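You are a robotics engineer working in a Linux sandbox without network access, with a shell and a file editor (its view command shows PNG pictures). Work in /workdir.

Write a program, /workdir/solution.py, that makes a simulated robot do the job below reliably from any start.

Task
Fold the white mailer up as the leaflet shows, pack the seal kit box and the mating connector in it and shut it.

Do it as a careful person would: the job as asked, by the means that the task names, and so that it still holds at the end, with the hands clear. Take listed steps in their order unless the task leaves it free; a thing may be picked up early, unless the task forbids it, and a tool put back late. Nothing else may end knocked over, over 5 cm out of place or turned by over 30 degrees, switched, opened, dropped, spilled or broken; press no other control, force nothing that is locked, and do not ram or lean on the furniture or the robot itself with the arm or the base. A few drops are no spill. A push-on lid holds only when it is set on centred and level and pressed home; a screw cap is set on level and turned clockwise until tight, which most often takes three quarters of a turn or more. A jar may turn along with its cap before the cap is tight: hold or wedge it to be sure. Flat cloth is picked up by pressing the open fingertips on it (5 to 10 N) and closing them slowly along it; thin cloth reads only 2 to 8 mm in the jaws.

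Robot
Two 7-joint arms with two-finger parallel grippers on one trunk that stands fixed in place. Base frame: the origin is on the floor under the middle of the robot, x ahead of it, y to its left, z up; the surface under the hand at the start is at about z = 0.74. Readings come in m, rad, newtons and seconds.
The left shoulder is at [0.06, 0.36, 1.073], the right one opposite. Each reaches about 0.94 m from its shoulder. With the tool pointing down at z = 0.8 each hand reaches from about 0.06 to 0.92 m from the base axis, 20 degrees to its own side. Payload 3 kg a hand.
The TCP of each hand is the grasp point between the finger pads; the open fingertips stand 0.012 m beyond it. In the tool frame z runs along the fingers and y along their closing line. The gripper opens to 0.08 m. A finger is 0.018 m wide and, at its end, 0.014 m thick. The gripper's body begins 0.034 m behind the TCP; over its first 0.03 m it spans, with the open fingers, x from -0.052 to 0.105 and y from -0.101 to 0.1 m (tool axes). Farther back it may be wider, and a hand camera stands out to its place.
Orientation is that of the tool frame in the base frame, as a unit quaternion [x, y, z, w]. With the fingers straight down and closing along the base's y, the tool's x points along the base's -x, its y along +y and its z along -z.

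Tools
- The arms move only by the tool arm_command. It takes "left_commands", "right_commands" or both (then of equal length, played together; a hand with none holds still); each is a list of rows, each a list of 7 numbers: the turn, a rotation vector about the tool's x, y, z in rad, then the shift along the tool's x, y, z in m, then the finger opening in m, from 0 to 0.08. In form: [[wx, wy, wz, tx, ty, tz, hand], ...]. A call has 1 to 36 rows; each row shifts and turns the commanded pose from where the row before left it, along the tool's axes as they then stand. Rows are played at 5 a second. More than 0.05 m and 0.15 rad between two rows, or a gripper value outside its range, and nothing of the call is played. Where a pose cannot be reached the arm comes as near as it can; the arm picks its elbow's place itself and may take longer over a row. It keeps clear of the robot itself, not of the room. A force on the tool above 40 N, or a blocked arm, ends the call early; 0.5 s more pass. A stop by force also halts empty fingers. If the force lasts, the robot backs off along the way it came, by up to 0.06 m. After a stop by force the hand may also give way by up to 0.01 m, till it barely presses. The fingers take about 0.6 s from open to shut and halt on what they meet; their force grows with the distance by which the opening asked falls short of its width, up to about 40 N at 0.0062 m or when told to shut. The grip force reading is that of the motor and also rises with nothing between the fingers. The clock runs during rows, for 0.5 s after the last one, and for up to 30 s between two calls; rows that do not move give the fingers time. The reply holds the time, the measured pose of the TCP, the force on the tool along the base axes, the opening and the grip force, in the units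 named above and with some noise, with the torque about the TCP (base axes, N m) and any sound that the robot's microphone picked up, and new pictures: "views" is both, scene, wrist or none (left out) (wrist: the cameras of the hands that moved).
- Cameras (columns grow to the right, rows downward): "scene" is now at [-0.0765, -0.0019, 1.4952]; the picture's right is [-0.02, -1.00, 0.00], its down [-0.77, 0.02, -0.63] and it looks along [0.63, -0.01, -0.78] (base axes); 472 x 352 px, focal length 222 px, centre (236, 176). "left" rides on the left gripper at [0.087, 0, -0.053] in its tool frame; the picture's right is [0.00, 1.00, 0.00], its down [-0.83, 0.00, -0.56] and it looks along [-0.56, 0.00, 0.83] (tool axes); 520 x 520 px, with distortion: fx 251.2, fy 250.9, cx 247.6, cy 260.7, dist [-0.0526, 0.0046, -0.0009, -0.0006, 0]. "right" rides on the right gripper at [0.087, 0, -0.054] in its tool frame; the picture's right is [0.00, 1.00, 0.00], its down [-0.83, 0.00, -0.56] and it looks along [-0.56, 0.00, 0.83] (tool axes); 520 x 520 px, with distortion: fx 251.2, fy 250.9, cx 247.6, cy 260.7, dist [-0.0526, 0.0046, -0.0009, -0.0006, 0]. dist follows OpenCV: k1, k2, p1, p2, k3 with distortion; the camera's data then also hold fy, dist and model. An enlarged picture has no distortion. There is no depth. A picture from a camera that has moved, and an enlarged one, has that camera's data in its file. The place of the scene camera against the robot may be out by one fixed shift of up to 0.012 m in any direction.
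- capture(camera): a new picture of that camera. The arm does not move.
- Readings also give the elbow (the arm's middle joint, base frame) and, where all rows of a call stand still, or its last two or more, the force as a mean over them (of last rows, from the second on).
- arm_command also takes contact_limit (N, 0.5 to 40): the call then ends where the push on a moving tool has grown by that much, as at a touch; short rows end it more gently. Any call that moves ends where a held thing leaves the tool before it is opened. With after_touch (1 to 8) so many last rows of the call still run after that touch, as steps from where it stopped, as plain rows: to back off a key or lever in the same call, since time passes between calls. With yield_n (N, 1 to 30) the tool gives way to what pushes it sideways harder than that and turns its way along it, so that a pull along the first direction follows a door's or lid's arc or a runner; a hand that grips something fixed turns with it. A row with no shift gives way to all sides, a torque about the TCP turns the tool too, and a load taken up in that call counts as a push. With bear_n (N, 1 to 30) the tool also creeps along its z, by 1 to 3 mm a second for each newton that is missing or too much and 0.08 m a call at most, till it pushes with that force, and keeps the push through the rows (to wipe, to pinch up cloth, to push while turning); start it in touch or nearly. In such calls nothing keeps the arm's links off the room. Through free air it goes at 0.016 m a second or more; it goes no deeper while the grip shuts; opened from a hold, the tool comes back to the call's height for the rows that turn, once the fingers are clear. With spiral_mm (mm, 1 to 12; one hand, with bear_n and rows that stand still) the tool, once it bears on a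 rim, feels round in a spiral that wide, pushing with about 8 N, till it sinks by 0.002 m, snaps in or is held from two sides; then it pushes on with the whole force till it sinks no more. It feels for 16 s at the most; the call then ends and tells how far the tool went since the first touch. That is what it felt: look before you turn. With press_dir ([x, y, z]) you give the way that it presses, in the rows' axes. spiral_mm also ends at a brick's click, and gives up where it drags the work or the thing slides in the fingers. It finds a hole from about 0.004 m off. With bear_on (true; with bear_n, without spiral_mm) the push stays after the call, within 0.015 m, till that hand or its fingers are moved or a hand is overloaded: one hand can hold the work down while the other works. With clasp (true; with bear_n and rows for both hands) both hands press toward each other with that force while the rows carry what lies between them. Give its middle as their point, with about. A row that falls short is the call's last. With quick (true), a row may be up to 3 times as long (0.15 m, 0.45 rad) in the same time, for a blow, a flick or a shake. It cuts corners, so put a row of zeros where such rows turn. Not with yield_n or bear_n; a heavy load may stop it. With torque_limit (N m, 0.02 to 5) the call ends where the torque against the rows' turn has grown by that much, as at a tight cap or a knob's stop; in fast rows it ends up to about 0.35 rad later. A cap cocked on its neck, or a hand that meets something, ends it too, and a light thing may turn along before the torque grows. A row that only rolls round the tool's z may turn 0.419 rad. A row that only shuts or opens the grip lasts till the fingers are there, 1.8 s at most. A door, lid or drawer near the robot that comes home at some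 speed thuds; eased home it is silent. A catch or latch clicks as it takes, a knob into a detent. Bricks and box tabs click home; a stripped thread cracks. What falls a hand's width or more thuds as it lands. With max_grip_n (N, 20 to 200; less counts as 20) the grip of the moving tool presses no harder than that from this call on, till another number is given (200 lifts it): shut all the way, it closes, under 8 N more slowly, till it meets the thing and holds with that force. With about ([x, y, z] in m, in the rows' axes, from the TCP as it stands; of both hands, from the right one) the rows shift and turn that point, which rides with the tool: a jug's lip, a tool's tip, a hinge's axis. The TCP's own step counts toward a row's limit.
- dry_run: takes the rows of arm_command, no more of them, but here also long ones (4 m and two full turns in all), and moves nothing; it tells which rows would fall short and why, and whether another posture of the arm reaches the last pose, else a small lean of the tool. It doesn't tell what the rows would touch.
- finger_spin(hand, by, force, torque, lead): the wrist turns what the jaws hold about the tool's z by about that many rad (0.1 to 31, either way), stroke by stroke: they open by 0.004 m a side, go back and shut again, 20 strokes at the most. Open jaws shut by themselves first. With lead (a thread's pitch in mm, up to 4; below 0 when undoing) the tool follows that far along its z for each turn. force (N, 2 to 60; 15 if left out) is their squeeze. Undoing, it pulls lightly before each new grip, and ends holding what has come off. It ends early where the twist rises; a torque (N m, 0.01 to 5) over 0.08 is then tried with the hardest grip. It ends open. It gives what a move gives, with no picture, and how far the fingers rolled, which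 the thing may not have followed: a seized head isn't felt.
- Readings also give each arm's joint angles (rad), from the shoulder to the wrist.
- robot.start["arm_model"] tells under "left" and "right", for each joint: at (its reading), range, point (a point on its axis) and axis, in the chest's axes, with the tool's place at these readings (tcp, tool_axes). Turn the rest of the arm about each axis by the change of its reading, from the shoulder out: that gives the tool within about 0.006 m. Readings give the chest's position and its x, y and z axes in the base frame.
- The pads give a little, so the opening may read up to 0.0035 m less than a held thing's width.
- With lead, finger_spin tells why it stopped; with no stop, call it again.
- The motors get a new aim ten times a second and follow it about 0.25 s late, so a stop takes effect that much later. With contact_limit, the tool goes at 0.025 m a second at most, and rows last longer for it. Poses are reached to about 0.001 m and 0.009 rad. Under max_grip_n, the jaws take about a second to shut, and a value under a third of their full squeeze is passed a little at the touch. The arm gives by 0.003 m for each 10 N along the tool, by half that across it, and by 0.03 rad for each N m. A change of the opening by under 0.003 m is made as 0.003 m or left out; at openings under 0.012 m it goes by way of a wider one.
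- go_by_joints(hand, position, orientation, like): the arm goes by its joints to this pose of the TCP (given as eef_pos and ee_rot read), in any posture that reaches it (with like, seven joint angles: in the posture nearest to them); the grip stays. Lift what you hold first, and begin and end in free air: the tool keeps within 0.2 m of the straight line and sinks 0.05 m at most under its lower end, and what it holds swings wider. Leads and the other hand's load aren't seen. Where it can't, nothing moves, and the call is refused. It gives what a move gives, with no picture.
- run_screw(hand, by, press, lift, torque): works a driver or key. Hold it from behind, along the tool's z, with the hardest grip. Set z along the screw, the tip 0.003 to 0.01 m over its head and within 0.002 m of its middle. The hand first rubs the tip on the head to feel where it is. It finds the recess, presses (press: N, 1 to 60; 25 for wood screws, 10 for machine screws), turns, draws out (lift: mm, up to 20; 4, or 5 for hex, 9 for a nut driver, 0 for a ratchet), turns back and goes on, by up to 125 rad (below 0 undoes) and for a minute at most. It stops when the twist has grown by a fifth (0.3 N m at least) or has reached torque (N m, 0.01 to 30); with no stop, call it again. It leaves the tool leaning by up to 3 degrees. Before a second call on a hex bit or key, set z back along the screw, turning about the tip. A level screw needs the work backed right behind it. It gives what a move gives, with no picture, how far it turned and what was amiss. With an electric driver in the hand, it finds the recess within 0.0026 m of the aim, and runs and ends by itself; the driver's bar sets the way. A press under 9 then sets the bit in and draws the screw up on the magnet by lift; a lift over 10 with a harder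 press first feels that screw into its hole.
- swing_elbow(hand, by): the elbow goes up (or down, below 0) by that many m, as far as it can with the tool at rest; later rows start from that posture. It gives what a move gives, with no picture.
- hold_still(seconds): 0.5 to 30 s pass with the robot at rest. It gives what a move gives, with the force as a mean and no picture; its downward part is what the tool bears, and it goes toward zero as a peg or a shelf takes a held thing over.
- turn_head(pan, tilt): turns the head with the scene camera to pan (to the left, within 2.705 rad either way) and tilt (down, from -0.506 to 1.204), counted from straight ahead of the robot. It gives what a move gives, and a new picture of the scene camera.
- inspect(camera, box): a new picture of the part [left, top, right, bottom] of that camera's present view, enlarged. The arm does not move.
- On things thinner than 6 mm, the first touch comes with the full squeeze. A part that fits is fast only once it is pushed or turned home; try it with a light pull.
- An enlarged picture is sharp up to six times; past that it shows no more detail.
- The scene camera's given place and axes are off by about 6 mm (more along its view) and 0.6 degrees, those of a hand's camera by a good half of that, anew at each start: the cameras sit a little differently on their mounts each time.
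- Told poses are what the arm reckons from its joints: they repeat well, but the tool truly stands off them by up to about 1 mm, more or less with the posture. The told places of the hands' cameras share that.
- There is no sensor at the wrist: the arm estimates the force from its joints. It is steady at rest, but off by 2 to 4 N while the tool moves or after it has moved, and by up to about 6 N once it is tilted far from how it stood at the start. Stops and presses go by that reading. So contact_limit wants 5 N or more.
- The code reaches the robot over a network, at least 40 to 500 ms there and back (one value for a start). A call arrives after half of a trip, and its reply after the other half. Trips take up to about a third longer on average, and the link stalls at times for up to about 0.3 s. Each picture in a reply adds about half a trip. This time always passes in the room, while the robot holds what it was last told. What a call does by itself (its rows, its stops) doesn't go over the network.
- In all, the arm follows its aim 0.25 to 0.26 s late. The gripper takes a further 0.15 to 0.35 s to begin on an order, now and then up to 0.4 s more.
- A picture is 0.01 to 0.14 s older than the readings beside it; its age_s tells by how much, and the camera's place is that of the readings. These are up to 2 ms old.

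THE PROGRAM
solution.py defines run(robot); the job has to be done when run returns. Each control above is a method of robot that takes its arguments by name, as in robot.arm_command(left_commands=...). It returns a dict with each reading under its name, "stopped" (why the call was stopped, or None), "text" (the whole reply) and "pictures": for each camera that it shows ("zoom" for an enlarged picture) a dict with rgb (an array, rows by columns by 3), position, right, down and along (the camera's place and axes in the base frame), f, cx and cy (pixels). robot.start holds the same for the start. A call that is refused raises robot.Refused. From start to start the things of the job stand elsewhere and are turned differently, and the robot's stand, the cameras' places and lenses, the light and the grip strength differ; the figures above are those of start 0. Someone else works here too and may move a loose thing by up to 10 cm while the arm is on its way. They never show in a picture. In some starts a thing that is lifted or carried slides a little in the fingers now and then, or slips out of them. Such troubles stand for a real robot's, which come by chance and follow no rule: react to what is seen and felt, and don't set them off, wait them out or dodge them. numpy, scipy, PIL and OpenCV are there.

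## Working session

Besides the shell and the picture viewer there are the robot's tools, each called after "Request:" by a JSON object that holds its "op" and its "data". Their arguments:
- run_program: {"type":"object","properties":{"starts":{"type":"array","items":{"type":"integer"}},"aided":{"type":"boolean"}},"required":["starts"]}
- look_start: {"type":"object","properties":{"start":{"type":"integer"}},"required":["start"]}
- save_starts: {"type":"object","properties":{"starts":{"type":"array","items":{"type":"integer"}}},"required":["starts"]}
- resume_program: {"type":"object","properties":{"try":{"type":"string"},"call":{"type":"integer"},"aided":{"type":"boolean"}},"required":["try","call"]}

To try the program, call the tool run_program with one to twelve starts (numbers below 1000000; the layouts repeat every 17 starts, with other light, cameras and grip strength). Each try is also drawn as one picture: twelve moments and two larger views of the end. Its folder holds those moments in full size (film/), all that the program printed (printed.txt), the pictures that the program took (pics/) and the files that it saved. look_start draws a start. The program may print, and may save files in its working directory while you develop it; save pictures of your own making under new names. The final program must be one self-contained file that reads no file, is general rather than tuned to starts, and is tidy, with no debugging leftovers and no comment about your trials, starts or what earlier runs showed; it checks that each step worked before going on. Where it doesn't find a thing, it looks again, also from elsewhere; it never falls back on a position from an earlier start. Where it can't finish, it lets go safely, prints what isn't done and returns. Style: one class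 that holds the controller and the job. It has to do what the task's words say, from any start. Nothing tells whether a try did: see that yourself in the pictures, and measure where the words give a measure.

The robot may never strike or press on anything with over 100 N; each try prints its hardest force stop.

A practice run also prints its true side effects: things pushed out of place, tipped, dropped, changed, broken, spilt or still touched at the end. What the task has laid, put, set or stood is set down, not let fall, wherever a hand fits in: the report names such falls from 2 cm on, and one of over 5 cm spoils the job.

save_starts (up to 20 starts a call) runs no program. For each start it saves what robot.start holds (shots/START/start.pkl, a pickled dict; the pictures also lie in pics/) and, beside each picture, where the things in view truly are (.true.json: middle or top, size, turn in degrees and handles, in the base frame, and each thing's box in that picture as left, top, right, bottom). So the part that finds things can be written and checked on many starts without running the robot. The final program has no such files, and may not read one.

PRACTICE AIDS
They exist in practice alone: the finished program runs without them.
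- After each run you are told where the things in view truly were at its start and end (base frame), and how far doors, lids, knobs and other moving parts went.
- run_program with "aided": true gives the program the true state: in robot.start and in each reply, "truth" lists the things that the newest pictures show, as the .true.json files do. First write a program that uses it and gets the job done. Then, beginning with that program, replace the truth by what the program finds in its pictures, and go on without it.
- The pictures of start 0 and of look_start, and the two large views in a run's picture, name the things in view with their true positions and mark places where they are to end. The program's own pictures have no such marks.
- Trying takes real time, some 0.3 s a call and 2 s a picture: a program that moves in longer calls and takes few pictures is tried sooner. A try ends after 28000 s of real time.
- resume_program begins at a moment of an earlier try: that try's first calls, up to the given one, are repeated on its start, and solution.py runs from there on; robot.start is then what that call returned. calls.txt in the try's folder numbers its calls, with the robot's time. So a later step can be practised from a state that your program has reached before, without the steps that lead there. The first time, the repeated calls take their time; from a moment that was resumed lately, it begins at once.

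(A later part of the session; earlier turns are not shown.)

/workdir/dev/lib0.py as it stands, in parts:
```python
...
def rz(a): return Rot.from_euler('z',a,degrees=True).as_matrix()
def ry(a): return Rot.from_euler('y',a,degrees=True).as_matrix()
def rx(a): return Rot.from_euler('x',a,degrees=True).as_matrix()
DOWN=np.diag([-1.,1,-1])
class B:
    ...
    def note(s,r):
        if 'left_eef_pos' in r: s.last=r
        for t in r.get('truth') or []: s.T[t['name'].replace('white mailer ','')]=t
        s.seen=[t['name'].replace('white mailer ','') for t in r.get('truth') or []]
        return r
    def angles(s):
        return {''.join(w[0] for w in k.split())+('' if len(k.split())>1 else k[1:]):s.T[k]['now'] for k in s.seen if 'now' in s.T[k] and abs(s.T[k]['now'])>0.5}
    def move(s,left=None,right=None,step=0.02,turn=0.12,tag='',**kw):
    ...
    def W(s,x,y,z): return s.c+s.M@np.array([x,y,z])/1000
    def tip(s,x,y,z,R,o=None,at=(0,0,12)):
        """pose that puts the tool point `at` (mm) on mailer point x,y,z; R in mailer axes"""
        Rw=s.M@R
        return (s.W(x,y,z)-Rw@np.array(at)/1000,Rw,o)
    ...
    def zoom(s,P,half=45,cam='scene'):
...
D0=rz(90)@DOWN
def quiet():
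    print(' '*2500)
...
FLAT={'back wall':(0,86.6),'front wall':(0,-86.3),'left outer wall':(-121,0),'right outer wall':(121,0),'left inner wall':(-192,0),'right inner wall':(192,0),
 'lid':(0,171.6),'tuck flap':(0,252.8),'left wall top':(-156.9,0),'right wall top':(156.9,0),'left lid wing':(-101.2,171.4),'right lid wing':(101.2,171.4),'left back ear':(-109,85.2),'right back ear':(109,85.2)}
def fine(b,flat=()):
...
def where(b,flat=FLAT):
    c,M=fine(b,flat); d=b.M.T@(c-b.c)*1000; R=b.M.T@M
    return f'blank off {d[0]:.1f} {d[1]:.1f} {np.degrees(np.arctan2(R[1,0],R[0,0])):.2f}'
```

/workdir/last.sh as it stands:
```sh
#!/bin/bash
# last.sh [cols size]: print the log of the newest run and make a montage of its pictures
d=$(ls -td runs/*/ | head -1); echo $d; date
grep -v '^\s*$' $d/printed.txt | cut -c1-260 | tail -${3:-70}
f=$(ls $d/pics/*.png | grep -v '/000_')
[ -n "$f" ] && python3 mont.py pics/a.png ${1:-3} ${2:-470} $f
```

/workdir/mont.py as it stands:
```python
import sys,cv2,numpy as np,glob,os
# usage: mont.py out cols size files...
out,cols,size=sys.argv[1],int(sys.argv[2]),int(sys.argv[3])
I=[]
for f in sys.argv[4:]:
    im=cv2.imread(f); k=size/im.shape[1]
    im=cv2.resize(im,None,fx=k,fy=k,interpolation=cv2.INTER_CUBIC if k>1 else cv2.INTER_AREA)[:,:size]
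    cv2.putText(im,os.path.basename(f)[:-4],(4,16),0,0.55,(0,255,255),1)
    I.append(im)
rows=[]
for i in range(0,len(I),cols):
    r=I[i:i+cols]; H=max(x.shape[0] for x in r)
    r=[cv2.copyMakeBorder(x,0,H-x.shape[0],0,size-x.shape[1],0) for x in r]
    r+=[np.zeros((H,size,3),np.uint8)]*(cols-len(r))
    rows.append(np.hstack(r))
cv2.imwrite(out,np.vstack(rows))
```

View /workdir/pics/a.png

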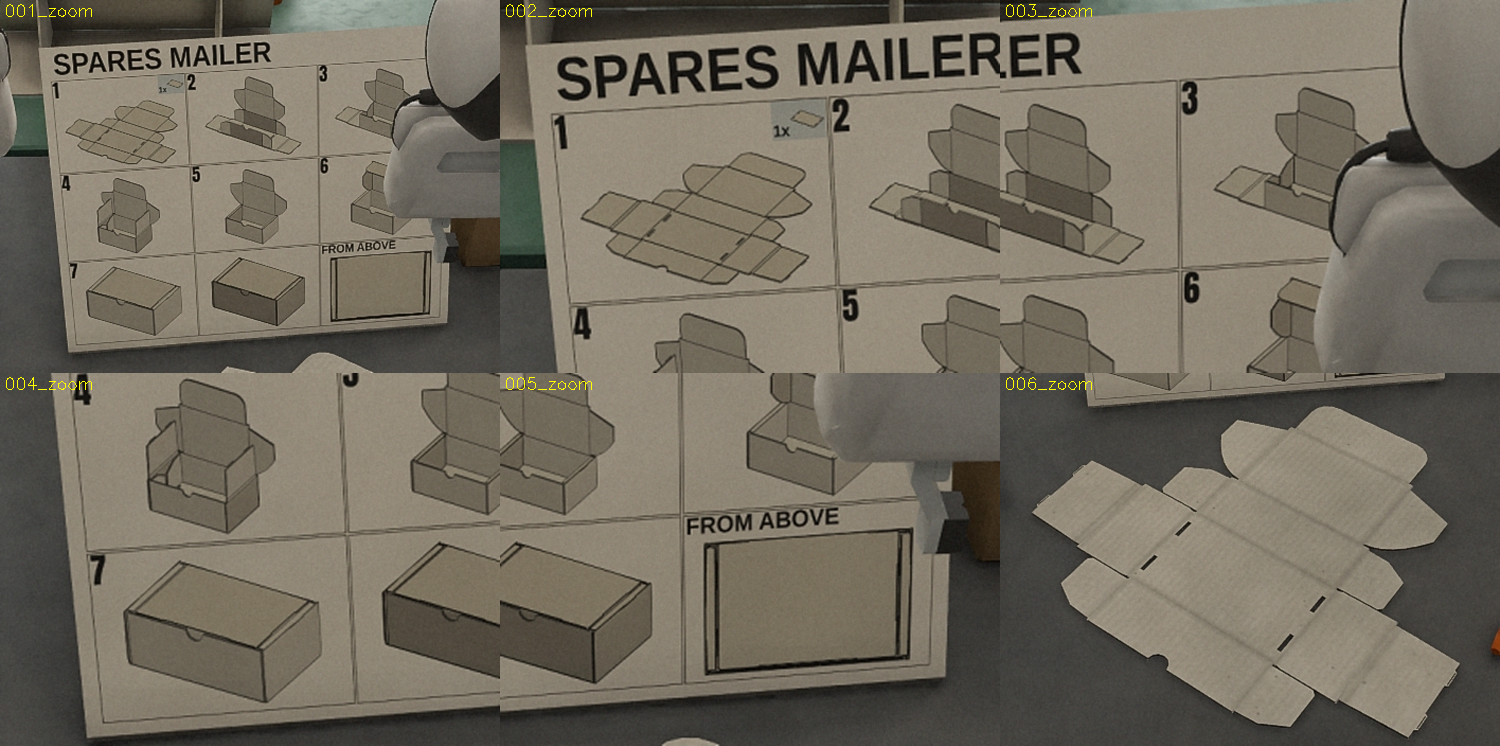

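```bash
cd /workdir && cat > dev/e7.py <<'E'
def run(robot):
    b=B(robot)
    b.c,b.M=fine(b,FLAT)
    h='right'
    def mv(w,**k): return b.move(**{h:w},**k)
    def look():
        b.note(robot.capture(camera='scene')); print('    ',where(b),b.angles())
    R=D0
    mv([b.tip(0,30,60,R,0.08)],step=0.045,tag='over')
    mv([b.tip(0,30,5,R),b.tip(0,30,-6,R),b.tip(0,30,-6,R),b.tip(0,30,-6,R)],step=0.01,tag='press')
    mv([b.tip(-30,30,-6,R)],step=0.005,tag='drag'); look()
    R2=rz(15)@R
    mv([b.tip(-30,30,-6,R2)],turn=0.04,tag='twist'); look()
    mv([b.tip(-30,30,20,R2)],tag='up')
    b.c,b.M=fine(b,FLAT)
    R=rx(-20)@D0
    mv([b.tip(0,30,20,R,at=(-9,0,12)),b.tip(0,30,5,R,at=(-9,0,12))]+[b.tip(0,30,-6,R,at=(-9,0,12))]*3,step=0.01,tag='press')
    mv([b.tip(30,30,-6,R,at=(-9,0,12))],step=0.005,tag='drag'); look()
    R2=rz(-15)@R
    mv([b.tip(30,30,-6,R2,at=(-9,0,12))],turn=0.04,tag='twist'); look()
    mv([b.tip(30,30,40,R2,at=(-9,0,12))],tag='up')
    b.c,b.M=fine(b,FLAT)
    # one-hand roll
    X=-25
    def pose(rho,g,z,y=-54+24):
        return b.tip(X,y,z,rx(-rho)@DOWN,g/1000,at=(0,g/2+14.3,12))
    mv([pose(0,80,40)],step=0.04,turn=0.14,tag='over')
    mv([pose(0,80,6),pose(0,80,-5),pose(0,80,-5),pose(0,80,-5)],step=0.01,tag='press'); look()
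    for g in (76,72,69):
        mv([pose(0,g,-5)]*4,tag=f'g{g}'); print('   open',b.last[h+'_opening'],b.last[h+'_grip_force'],b.last[h+'_ft_torque'])
    look()
    g=69
    for rho in (4,8,12,16,20,25,30):
        if rho in(12,25): g-=3
        mv([pose(rho,g,-5)]*3,turn=0.03,tag=f'rho{rho} g{g}'); print('   open',b.last[h+'_opening'],b.last[h+'_grip_force'])
    b.zoom(b.W(0,-50,20),40)
    for g in (56,48,40,32):
        mv([pose(30,g,-5)]*4,tag=f'g{g}'); print('   open',b.last[h+'_opening'],b.last[h+'_grip_force'],where(b,()))
    b.zoom(b.W(0,-50,20),40)
    mv([pose(30,80,-5)]*4,tag='open')
    mv([pose(30,80,60)],tag='up')
    b.zoom(b.W(0,-50,20),40)
    quiet()
E
cat dev/lib0.py dev/e7.py > solution.py
```

```text
(no output)
```

Request:
{"op": "run_program", "data": {"starts": [15], "aided": true}}

```text
start 15: the program ran to its end; ended at 50 s after 36 calls; force stops 3, the hardest at 49 N; side effects: none; picture: runs/016_start15/film.png
truly, at the start (base frame, m): white mailer middle [0.589, -0.096, 0.741], turned -84.0 degrees; seal kit box middle [0.46, 0.204, 0.749], turned 83.0 degrees; white mailer inside top [0.593, -0.095, 0.743], turned -84.0 degrees; mating connector middle [0.658, -0.402, 0.75], turned 49.0 degrees; white mailer right front ear middle [0.516, -0.213, 0.741], turned to -0.0 degrees (shut 90.0, open 0.0); white mailer right inner wall middle [0.609, -0.287, 0.741], turned to 0.0 degrees (shut 90.0, open 0.0); white mailer left inner wall middle [0.568, 0.095, 0.741], turned to 0.0 degrees (shut 90.0, open 0.0); white mailer right wall top middle [0.606, -0.252, 0.741], turned to 0.0 degrees (shut 90.0, open 0.0); white mailer left wall top middle [0.572, 0.06, 0.741], turned to 0.0 degrees (shut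 90.0, open 0.0); white mailer right outer wall middle [0.602, -0.216, 0.741], turned to -0.0 degrees (shut 90.0, open 0.0); white mailer left outer wall middle [0.576, 0.025, 0.741], turned to -0.0 degrees (shut 90.0, open 0.0); white mailer left front ear middle [0.492, 0.003, 0.741], turned to -0.0 degrees (shut 90.0, open 0.0); white mailer front wall middle [0.503, -0.105, 0.741], turned to 0.0 degrees (shut 90.0, open 0.0); white mailer left back ear middle [0.662, 0.022, 0.741], turned to 0.0 degrees (shut 90.0, open 0.0); white mailer right back ear middle [0.685, -0.195, 0.741], turned to 0.0 degrees (shut 90.0, open 0.0); white mailer left lid wing middle [0.748, 0.023, 0.741], turned to 0.0 degrees (shut 90.0, open 0.0)
truly, at the end (base frame, m): white mailer middle [0.604, -0.102, 0.742], turned -82.0 degrees; seal kit box middle [0.46, 0.204, 0.749], turned 83.0 degrees; white mailer inside top [0.608, -0.101, 0.743], turned -82.0 degrees; mating connector middle [0.658, -0.402, 0.75], turned 49.0 degrees; white mailer front wall middle [0.519, -0.114, 0.742], turned to 1.0 degrees (shut 90.0, open 0.0); white mailer left front ear middle [0.504, -0.006, 0.742], turned to 0.0 degrees (shut 90.0, open 0.0); white mailer left outer wall middle [0.587, 0.018, 0.742], turned to 0.0 degrees (shut 90.0, open 0.0); white mailer right front ear middle [0.536, -0.222, 0.742], turned to 0.0 degrees (shut 90.0, open 0.0); white mailer left wall top middle [0.582, 0.054, 0.742], turned to -0.0 degrees (shut 90.0, open 0.0); white mailer right outer wall middle [0.622, -0.221, 0.742], turned to 0.1 degrees (shut 90.0, open 0.0); white mailer back wall middle [0.69, -0.089, 0.742], turned to 0.0 degrees (shut 90.0, open 0.0); white mailer left inner wall middle [0.577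, 0.088, 0.742], turned to -0.0 degrees (shut 90.0, open 0.0); white mailer left back ear middle [0.673, 0.018, 0.742], turned to 0.0 degrees (shut 90.0, open 0.0); white mailer right wall top middle [0.627, -0.257, 0.742], turned to 0.0 degrees (shut 90.0, open 0.0); white mailer right back ear middle [0.704, -0.197, 0.742], turned to 0.1 degrees (shut 90.0, open 0.0); white mailer right inner wall middle [0.632, -0.292, 0.742], turned to 0.0 degrees (shut 90.0, open 0.0)
truly, parts that move: white mailer right front ear turns from 90 (shut) to 0 (open) degrees: -0 at the start, -0 to -0 on the way, 0 at the end; white mailer right inner wall turns from 90 (shut) to 0 (open) degrees: 0 at the start, 0 to 0 on the way, 0 at the end; white mailer left inner wall turns from 90 (shut) to 0 (open) degrees: 0 at the start, 0 to 0 on the way, -0 at the end; white mailer right wall top turns from 90 (shut) to 0 (open) degrees: 0 at the start, 0 to 0 on the way, 0 at the end; white mailer left wall top turns from 90 (shut) to 0 (open) degrees: 0 at the start, 0 to 0 on the way, -0 at the end; white mailer right outer wall turns from 90 (shut) to 0 (open) degrees: -0 at the start, -0 to 0.2 on the way, 0.1 at the end; white mailer left outer wall turns from 90 (shut) to 0 (open) degrees: -0 at the start, -0 to -0 on the way, 0 at the end; white mailer left front ear turns from 90 (shut) to 0 (open) degrees: -0 at the start, -0 to -0 on the way, 0 at the end
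```

```bash
cd /workdir && ./last.sh
```

```text
runs/016_start15/
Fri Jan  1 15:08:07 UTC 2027
[2.2] over r: p=[-0.2 30.2 60.5] e=[-0.2  0.1  0.5] er=0.3 F=[ 1.1 -1.1  0. ] {} 
[4.9] press r: p=[-0.9 30.7  3.1] e=[-1.   0.6  9.1] er=0.3 F=[ 1.3 -7.  18.3] {} 
[5.9] drag r: p=[-1.3 30.7  3.4] e=[28.6  0.7  9.4] er=0.2 F=[ 0.5 -3.4  6.7] {} STOP stopped in row 2 (right hand): the force on the tool passed its limit at 40 N (the readings are from after the stop); the commanded pose is now the measured one
      ['stopped in row 2 (right hand): the force on the tool passed its limit at 40 N (the readings are from after the stop); the commanded pose is now the measured one']
     blank off -0.6 0.9 0.02 {}
[8.3] twist r: p=[-28.   33.4   3.5] e=[2.1 3.3 9.5] er=0.6 F=[ 6.9 -2.5 18.4] {} 
     blank off -13.4 2.6 4.50 {}
[9.6] up r: p=[-29.6  30.2  19.1] e=[ 0.4  0.2 -0.9] er=0.2 F=[ 0.2 -1.5 -0.7] {} 
[12.3] press r: p=[ 0.2 23.2  6. ] e=[0.2 1.5 8.9] er=0.5 F=[ 3.1 -8.6 20.5] {} 
[14.2] drag r: p=[25.5 25.   6.2] e=[-4.5  3.3  9.1] er=0.9 F=[-6.1 -1.6 16.1] {} 
     blank off 21.5 3.0 0.30 {}
[16.6] twist r: p=[27.3 26.4  6.3] e=[-0.6  4.4  9.2] er=1.2 F=[ 2.5  1.9 14.2] {} 
     blank off 21.6 1.1 -2.23 {}
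[18.2] up r: p=[27.6 21.7 43.2] e=[-0.2 -0.2  0.1] er=0.3 F=[ 0.4 -1.1 -0.3] {} 
[20.8] over r: p=[-24.4 -83.5  40.2] e=[0.6 0.7 0.2] er=0.3 F=[ 0.2  0.2 -0.7] {} 
[23.1] press r: p=[-25.2 -82.1   1.8] e=[-0.1  1.9  6.8] er=1.6 F=[ 3.  -4.7 16.2] {} 
     blank off -0.1 0.9 -0.07 {}
[24.9] g76 r: p=[-25.7 -80.    1.9] e=[-0.6  2.1  6.9] er=1.4 F=[ 4.1 -5.6 16. ] {} 
   open 0.0755 0.0 [0.33, -0.77, -0.14]
[26.1] g72 r: p=[-26.  -78.8   2.2] e=[-1.   1.1  7.2] er=1.9 F=[ 1.8 -0.7 -0.8] {} STOP stopped in row 3 (right hand): the force on the tool passed its limit at 49 N (the readings are from after the stop); the commanded pose is now the measured one
      ['stopped in row 3 (right hand): the force on the tool passed its limit at 49 N (the readings are from after the stop); the commanded pose is now the measured one']
   open 0.0714 0.0 [0.12, -0.11, 0.15]
[27.6] g69 r: p=[-26.1 -77.6   2.3] e=[-1.1  0.9  7.3] er=1.1 F=[ 1.8 -5.1 15.4] {} 
   open 0.0707 7.7 [0.11, -0.62, 0.04]
     blank off -0.5 5.3 -0.19 {}
[29.2] rho4 g69 r: p=[-25.9 -77.3   4.1] e=[-0.9  0.7  5.7] er=3.4 F=[ 1.3 -0.7 -0.2] {'fw': 1.0} STOP stopped in row 3 (right hand): the force on the tool passed its limit at 40 N (the readings are from after the stop); the commanded pose is now the measured 
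      ['stopped in row 3 (right hand): the force on the tool passed its limit at 40 N (the readings are from after the stop); the commanded pose is now the measured one']
   open 0.0687 0.0
[31.3] rho8 g69 r: p=[-26.1 -75.6   8.1] e=[-1.   2.5  6.3] er=0.9 F=[-0.4 -2.  12.3] {'fw': 1.0} 
   open 0.068 0.0
[33.0] rho12 g66 r: p=[-26.  -74.   10.7] e=[-1.   2.1  5.9] er=1.1 F=[ 0.7 -2.4 13.6] {'fw': 1.0} 
   open 0.0646 0.1
[34.7] rho16 g66 r: p=[-26.2 -73.1  14. ] e=[-1.1  2.2  6. ] er=1.0 F=[ 0.6 -3.3 13.2] {'fw': 1.0} 
   open 0.0643 0.1
[36.9] rho20 g66 r: p=[-26.2 -72.6  17.1] e=[-1.2  1.6  6. ] er=1.2 F=[ 1.4 -3.2 13.8] {'fw': 1.0} 
   open 0.0663 0.0
[38.6] rho25 g63 r: p=[-26.1 -69.5  20.5] e=[-1.   1.8  6.2] er=0.8 F=[ 1.  -5.7 14.9] {'fw': 1.0} 
   open 0.0619 0.0
[40.3] rho30 g63 r: p=[-25.9 -68.   23.5] e=[-0.9  1.5  5.7] er=0.9 F=[ 0.7 -4.3 16.5] {'fw': 1.0} 
   open 0.0619 0.1
   zoom {'fw': 1.0} [0.6, -0.102, 0.741] -82.0 0
[42.1] g56 r: p=[-26.  -64.6  22. ] e=[-1.   1.9  6. ] er=0.8 F=[-0.4 -4.6 14.8] {'fw': 1.0} 
   open 0.0544 0.0 blank off -0.0 7.1 -0.35
[43.6] g48 r: p=[-25.8 -61.2  20.2] e=[-0.8  1.9  6.1] er=0.3 F=[ 1.5 -5.1 15.5] {'fw': 1.0} 
   open 0.0462 0.1 blank off -0.1 6.8 -0.09
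[45.1] g40 r: p=[-25.9 -58.2  18. ] e=[-0.8  1.4  5.9] er=0.5 F=[ 2.  -7.2 18.3] {'fw': 1.0} 
   open 0.0384 0.0 blank off -0.2 6.4 -0.35
[46.6] g32 r: p=[-26.3 -54.1  16.5] e=[-1.2  2.   6.4] er=0.5 F=[ 1.1 -4.9 15.4] {'fw': 1.0} 
   open 0.0309 0.0 blank off -0.2 7.4 -0.20
   zoom {'fw': 1.0} [0.601, -0.102, 0.741] -82.0 0
[48.5] open r: p=[-26.2 -76.1  27.6] e=[-1.2  0.8  5.6] er=0.7 F=[ 1.1 -6.5 15.7] {'fw': 1.0} 
[50.0] up r: p=[-25.1 -76.9  86.8] e=[-0.1  0.2 -0.3] er=0.3 F=[ 1.6 -2.5 -2. ] {'fw': 1.0} 
   zoom {'fw': 1.0} [0.604, -0.102, 0.742] -82.0 0
```

```bash
cd /workdir && python3 mont.py pics/a.png 3 470 $(ls runs/016_start15/pics/*zoom.png); sed -n 1,60p dev/e1.py | head -40; grep -v '^\s*$' runs/003_start15/printed.txt | cut -c1-200 | head -20
```

```text
def run(robot):
    b=B(robot)
    c,M=b.frame(); print(c,M)
    # row semantics
    p0,R0=b.meas('left')
    r=robot.arm_command(left_commands=[[0,0,0.15,0.045,0,0,0.08]]+[[0,0,0,0,0,0,0.08]]*3); b.note(r)
    print(r['text'])
    p1,R1=b.meas('left'); print('shift in old axes',R0.T@(p1-p0))
    b.sync()
    # outline pictures: camera straight down
    Rd=DOWN@ry(34.2)
    print('along',Rd@np.array([-0.56,0,0.83]))
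    b.move(left=[([0.5,0.35,1.05],DOWN)],right=[([0.6,-0.096,1.0],Rd)],step=0.04,views='both',tag='top')
    b.move(right=[([0.66,-0.096,1.0],Rd)],step=0.04,views='wrist',tag='top')
    for box in ([0,0,260,260],[260,0,520,260],[0,170,260,430],[260,170,520,430]):
        robot.inspect(camera='right',box=box)
    # look at the left gripper from the right camera
    Rl=DOWN
    Rr=rz(90)@DOWN@ry(-55.8)
    print('along',Rr@np.array([-0.56,0,0.83]))
    b.move(right=[([0.5,-0.25,1.05],rz(90)@DOWN)],step=0.04)
    b.move(left=[([0.5,0.1,0.95],Rl,0.04)],right=[([0.5,-0.2,1.05],Rr)],step=0.04,views='both',tag='side')
    robot.inspect(camera='right',box=[130,130,390,390])
    b.move(left=[([0.5,0.1,0.95],rz(-90)@Rl,0.04)],step=0.04,views='none',tag='side2')
    robot.capture(camera='right')
    robot.inspect(camera='right',box=[130,130,390,390])
    robot.inspect(camera='right',box=[200,210,300,310])
[ 0.589 -0.096  0.74 ] [[ 0.1045  0.9945  0.    ]
 [-0.9945  0.1045 -0.    ]
 [-0.      0.      1.    ]]
time_s: 1.4
left_eef_pos: [0.5011, 0.1585, 1.0594]
left_ee_rot: [0.077, 0.997, -0.001, 0.001]
left_ft_force: [1.0, 0.4, -0.2]
left_mean force: [0.23, 0.19, -0.02]
left_ft_torque: [-0.03, 0.16, 0.06]
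left_opening: 0.0799
left_grip_force: 0.0
left_joint angles: [0.326, -0.175, 0.098, 2.3, 0.021, 1.012, 0.258]
left_elbow: [0.0822, 0.344, 1.398]
right_eef_pos: [0.4803, -0.3151, 1.0371]
right_ee_rot: [0.0, 1.0, 0.0, 0.0]
right_ft_force: [-1.3, -1.3, 0.4]
right_mean force: [-1.25, -1.31, 0.25]
right_ft_torque: [0.21, -0.13, -0.01]
right_opening: 0.0799
right_grip_force: 0.1
```

View /workdir/pics/a.png

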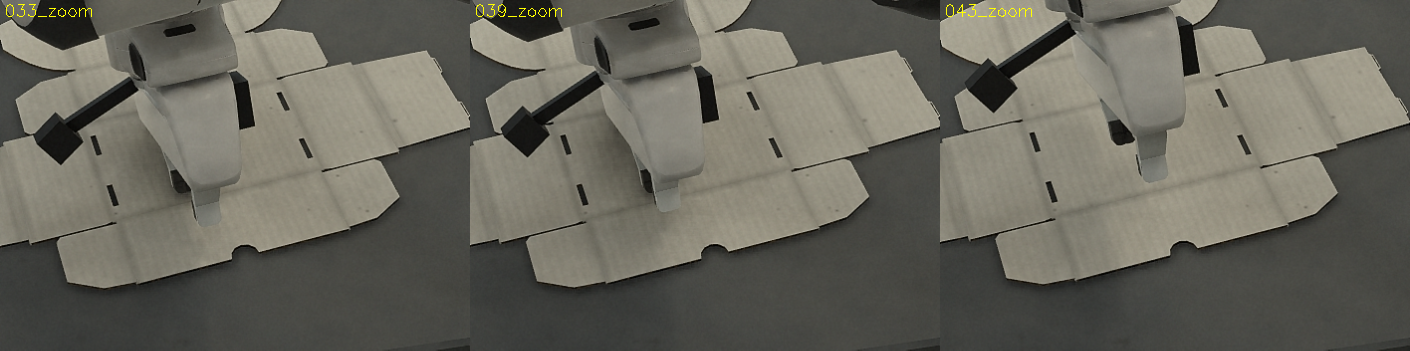

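```bash
cd /workdir && cat > dev/e8.py <<'E'
def run(robot):
    b=B(robot)
    b.c,b.M=fine(b,FLAT)
    h='right'
    def mv(w,**k): return b.move(**{h:w},**k)
    def look():
        b.note(robot.capture(camera='scene')); print('    ',where(b),b.angles())
    at=(-9,0,12)
    for lean,z,o,d,st in ((20,0,0,(-40,0),0.008),(20,0,0,(40,0),0.008),(20,0,0,(0,-40),0.008),(40,0,0,(0,40),0.008),(40,0,0,(40,0),0.003),(40,1.5,0,(-40,0),0.02)):
        R=ry(lean)@DOWN
        mv([b.tip(0,40,20,R,o,at)],step=0.045,turn=0.14,tag='over')
        mv([b.tip(0,40,5,R,o,at),b.tip(0,40,z,R,o,at),b.tip(0,40,z,R,o,at)],step=0.01,tag='press')
        mv([b.tip(d[0],40+d[1],z,R,o,at)],step=st,tag=f'drag {lean} {z} {d}')
        mv([b.tip(d[0],40+d[1],20,R,o,at)],tag='up');look()
        b.c,b.M=fine(b,FLAT)
    X=-25
    def pose(rho,g,z,y=-54+24):
        return b.tip(X,y,z,rx(-rho)@DOWN,g/1000,at=(0,g/2+14.3,12))
    for z,top,turn in ((-1,20,0.12),(-1,30,0.12)):
        mv([pose(-1.5,80,30)],step=0.04,turn=0.14,tag='over')
        mv([pose(-1.5,80,6),pose(-1.5,80,z),pose(-1.5,80,z),pose(-1.5,80,z)],step=0.01,tag='press')
        for g in (75,72,69):
            mv([pose(-1.5,g,z)]*3,tag=f'g{g}'); print('   open',b.last[h+'_opening'],b.last[h+'_grip_force'],b.last[h+'_ft_torque'],where(b))
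        mv([pose(top/2,69,z),pose(top,66,z)],turn=turn,tag=f'rho{top}'); print('   open',b.last[h+'_opening'],b.last[h+'_grip_force'],where(b,()))
        mv([pose(top,80,z)]*4,tag='open')
        mv([pose(top,80,40)],tag='up'); look()
        b.c,b.M=fine(b)
    quiet()
E
cat dev/lib0.py dev/e8.py > solution.py
```

```text
(no output)
```

Request:
{"op": "run_program", "data": {"starts": [15], "aided": true}}

```text
start 15: the program ran to its end; ended at 60 s after 48 calls; force stops 0; side effects: none; picture: runs/017_start15/film.png
truly, at the start (base frame, m): white mailer middle [0.589, -0.096, 0.741], turned -84.0 degrees; seal kit box middle [0.46, 0.204, 0.749], turned 83.0 degrees; white mailer inside top [0.593, -0.095, 0.743], turned -84.0 degrees; mating connector middle [0.658, -0.402, 0.75], turned 49.0 degrees; white mailer right front ear middle [0.516, -0.213, 0.741], turned to -0.0 degrees (shut 90.0, open 0.0); white mailer right inner wall middle [0.609, -0.287, 0.741], turned to 0.0 degrees (shut 90.0, open 0.0); white mailer left inner wall middle [0.568, 0.095, 0.741], turned to 0.0 degrees (shut 90.0, open 0.0); white mailer right wall top middle [0.606, -0.252, 0.741], turned to 0.0 degrees (shut 90.0, open 0.0); white mailer left wall top middle [0.572, 0.06, 0.741], turned to 0.0 degrees (shut 90.0, open 0.0); white mailer right outer wall middle [0.602, -0.216, 0.741], turned to -0.0 degrees (shut 90.0, open 0.0); white mailer left outer wall middle [0.576, 0.025, 0.741], turned to -0.0 degrees (shut 90.0, open 0.0); white mailer left front ear middle [0.492, 0.003, 0.741], turned to -0.0 degrees (shut 90.0, open 0.0); white mailer front wall middle [0.503, -0.105, 0.741], turned to 0.0 degrees (shut 90.0, open 0.0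); white mailer left back ear middle [0.662, 0.022, 0.741], turned to 0.0 degrees (shut 90.0, open 0.0); white mailer right back ear middle [0.685, -0.195, 0.741], turned to 0.0 degrees (shut 90.0, open 0.0); white mailer left lid wing middle [0.748, 0.023, 0.741], turned to 0.0 degrees (shut 90.0, open 0.0)
truly, at the end (base frame, m): white mailer middle [0.609, -0.108, 0.742], turned -85.0 degrees; seal kit box middle [0.46, 0.204, 0.749], turned 83.0 degrees; white mailer inside top [0.613, -0.108, 0.743], turned -85.0 degrees; mating connector middle [0.658, -0.402, 0.75], turned 49.0 degrees; white mailer front wall middle [0.523, -0.116, 0.742], turned to 1.0 degrees (shut 90.0, open 0.0); white mailer left front ear middle [0.514, -0.008, 0.742], turned to 0.0 degrees (shut 90.0, open 0.0); white mailer left outer wall middle [0.597, 0.012, 0.742], turned to 0.0 degrees (shut 90.0, open 0.0); white mailer right front ear middle [0.534, -0.224, 0.742], turned to 0.0 degrees (shut 90.0, open 0.0); white mailer left wall top middle [0.594, 0.048, 0.742], turned to 0.0 degrees (shut 90.0, open 0.0); white mailer right outer wall middle [0.62, -0.228, 0.742], turned to 0.0 degrees (shut 90.0, open 0.0); white mailer back wall middle [0.695, -0.1, 0.742], turned to -0.0 degrees (shut 90.0, open 0.0); white mailer left back ear middle [0.683, 0.008, 0.742], turned to 0.0 degrees (shut 90.0, open 0.0); white mailer left inner wall middle [0.59, 0.083, 0.742], turned to 0.0 degrees (shut 90.0, open 0.0); white mailer right wall top middle [0.624, -0.264, 0.742], turned to 0.0 degrees (shut 90.0, open 0.0); white mailer right back ear middle [0.704, -0.208, 0.742], turned to 0.0 degrees (shut 90.0, open 0.0); white mailer right inner wall middle [0.627, -0.299, 0.742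], turned to 0.0 degrees (shut 90.0, open 0.0)
truly, parts that move: white mailer right front ear turns from 90 (shut) to 0 (open) degrees: -0 at the start, -0 to -0 on the way, 0 at the end; white mailer right inner wall turns from 90 (shut) to 0 (open) degrees: 0 at the start, 0 to 0 on the way, 0 at the end; white mailer left inner wall turns from 90 (shut) to 0 (open) degrees: 0 at the start, 0 to 0 on the way, 0 at the end; white mailer right wall top turns from 90 (shut) to 0 (open) degrees: 0 at the start, 0 to 0 on the way, 0 at the end; white mailer left wall top turns from 90 (shut) to 0 (open) degrees: 0 at the start, 0 to 0 on the way, 0 at the end; white mailer right outer wall turns from 90 (shut) to 0 (open) degrees: -0 at the start, -0 to -0 on the way, 0 at the end; white mailer left outer wall turns from 90 (shut) to 0 (open) degrees: -0 at the start, -0 to -0 on the way, 0 at the end; white mailer left front ear turns from 90 (shut) to 0 (open) degrees: -0 at the start, -0 to -0 on the way, 0 at the end
```

```bash
cd /workdir && ./last.sh | grep -v -e '] over' -e '] up'
```

```text
runs/017_start15/
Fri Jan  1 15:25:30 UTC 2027
[4.3] press r: p=[-7.9 40.7  6.2] e=[0.6 0.7 3.1] er=0.2 F=[ 0.2 -3.1  5.6] {} 
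[6.0] drag 20 0 (-40, 0) r: p=[-47.4  41.    6.4] e=[1.1 1.  3.3] er=0.2 F=[ 2.9 -1.6  6.7] {} 
     blank off -24.6 2.0 -0.40 {}
[9.7] press r: p=[-8.3 40.9  6.2] e=[0.1 0.9 3.1] er=0.1 F=[-0.6 -2.6  5. ] {} 
[11.4] drag 20 0 (40, 0) r: p=[31.3 40.6  6.2] e=[-0.2  0.6  3.1] er=0.1 F=[-1.9 -1.1  5.8] {} 
     blank off 23.9 1.6 0.44 {}
[15.1] press r: p=[-8.2 40.7  6.3] e=[0.3 0.7 3.2] er=0.1 F=[ 0.6 -3.2  5.4] {} 
[16.8] drag 20 0 (0, -40) r: p=[-7.9  1.6  6.4] e=[0.6 1.6 3.3] er=0.0 F=[0.3 0.6 5.2] {} 
     blank off -0.2 -30.2 -0.34 {}
[20.8] press r: p=[-6.5 40.9  8.8] e=[0.4 0.9 3. ] er=0.1 F=[ 0.2 -2.2  6.6] {} 
[22.4] drag 40 0 (0, 40) r: p=[-6.  79.8  8.9] e=[ 0.9 -0.1  3.1] er=0.2 F=[ 0.9 -3.7  7.3] {} 
     blank off -1.0 29.5 0.13 {}
[26.0] press r: p=[-6.2 40.5  8.7] e=[0.7 0.5 2.9] er=0.0 F=[ 1.4 -3.   6.7] {} 
[29.5] drag 40 0 (40, 0) r: p=[31.4 40.4  9. ] e=[-1.7  0.4  3.2] er=0.1 F=[-1.8 -2.   9.5] {} 
     blank off 30.7 -0.2 0.44 {}
[33.0] press r: p=[-6.5 40.5  9. ] e=[0.4 0.5 1.7] er=0.2 F=[ 1.  -0.5  2.9] {} 
[34.1] drag 40 1.5 (-40, 0) r: p=[-45.7  40.3   9.1] e=[1.1 0.3 1.8] er=0.2 F=[ 3.  -2.8  5.7] {} 
     blank off -13.4 1.1 -0.21 {}
[38.9] press r: p=[-24.8 -83.3   2. ] e=[0.2 1.  4.4] er=0.2 F=[ 3.8 -2.9 12.5] {} 
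[40.2] g75 r: p=[-24.9 -81.6   2. ] e=[0.1 0.1 4.4] er=0.4 F=[ 2.4 -6.  13.1] {} 
   open 0.0751 0.1 [0.19, -0.12, -0.12] blank off -0.5 0.0 0.00
[41.5] g72 r: p=[-25.3 -80.7   1.9] e=[-0.3 -0.5  4.2] er=0.4 F=[ 2.3 -7.2 13. ] {} 
   open 0.0728 1.4 [0.02, -0.03, -0.18] blank off -0.6 1.8 -0.13
[42.8] g69 r: p=[-25.5 -78.7   1.9] e=[-0.4 -0.1  4.2] er=0.5 F=[ 1.4 -5.3 12.3] {} 
   open 0.0687 0.1 [0.02, -0.37, -0.08] blank off -0.4 6.7 -0.31
[44.8] rho20 r: p=[-25.5 -73.4  18. ] e=[-0.5  1.   2.8] er=0.6 F=[ 0.6 -2.6  8.5] {} 
   open 0.0649 0.1 blank off -0.6 7.4 -0.33
[46.3] open r: p=[-25.6 -79.7  20.5] e=[-0.5  1.2  3. ] er=0.7 F=[ 1.6 -1.2  7.1] {} 
     blank off -0.8 7.9 -0.35 {}
[51.2] press r: p=[-25.  -83.3   2. ] e=[0.  0.9 4.4] er=0.2 F=[ 2.5 -3.8 11.3] {} 
[52.4] g75 r: p=[-25.1 -81.2   2. ] e=[-0.   0.5  4.4] er=0.3 F=[ 1.2 -4.  11.8] {} 
   open 0.0748 0.1 [-0.01, 0.05, 0.1] blank off -0.2 0.3 -0.03
[53.7] g72 r: p=[-25.  -79.8   1.9] e=[0.  0.4 4.2] er=0.4 F=[ 0.7 -4.5 11.5] {} 
   open 0.0717 0.1 [-0.06, -0.14, -0.08] blank off -0.2 4.1 -0.19
[55.0] g69 r: p=[-24.9 -78.8   2.1] e=[ 0.1 -0.1  4.4] er=0.5 F=[ 0.7 -5.4 12.3] {} 
   open 0.069 2.0 [-0.06, 0.02, -0.2] blank off -0.2 5.2 -0.23
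[56.9] rho30 r: p=[-25.4 -69.8  25.6] e=[-0.4  1.   3. ] er=0.6 F=[ 1.6 -3.7  9.4] {'fw': 1.0} 
   open 0.0646 0.0 blank off -0.6 6.3 -0.63
[58.4] open r: p=[-25.5 -76.5  28.8] e=[-0.4  0.4  2.8] er=0.6 F=[ 0.9 -3.7  8.4] {'fw': 1.0} 
     blank off -0.5 7.0 -0.36 {'fw': 1.0}
```

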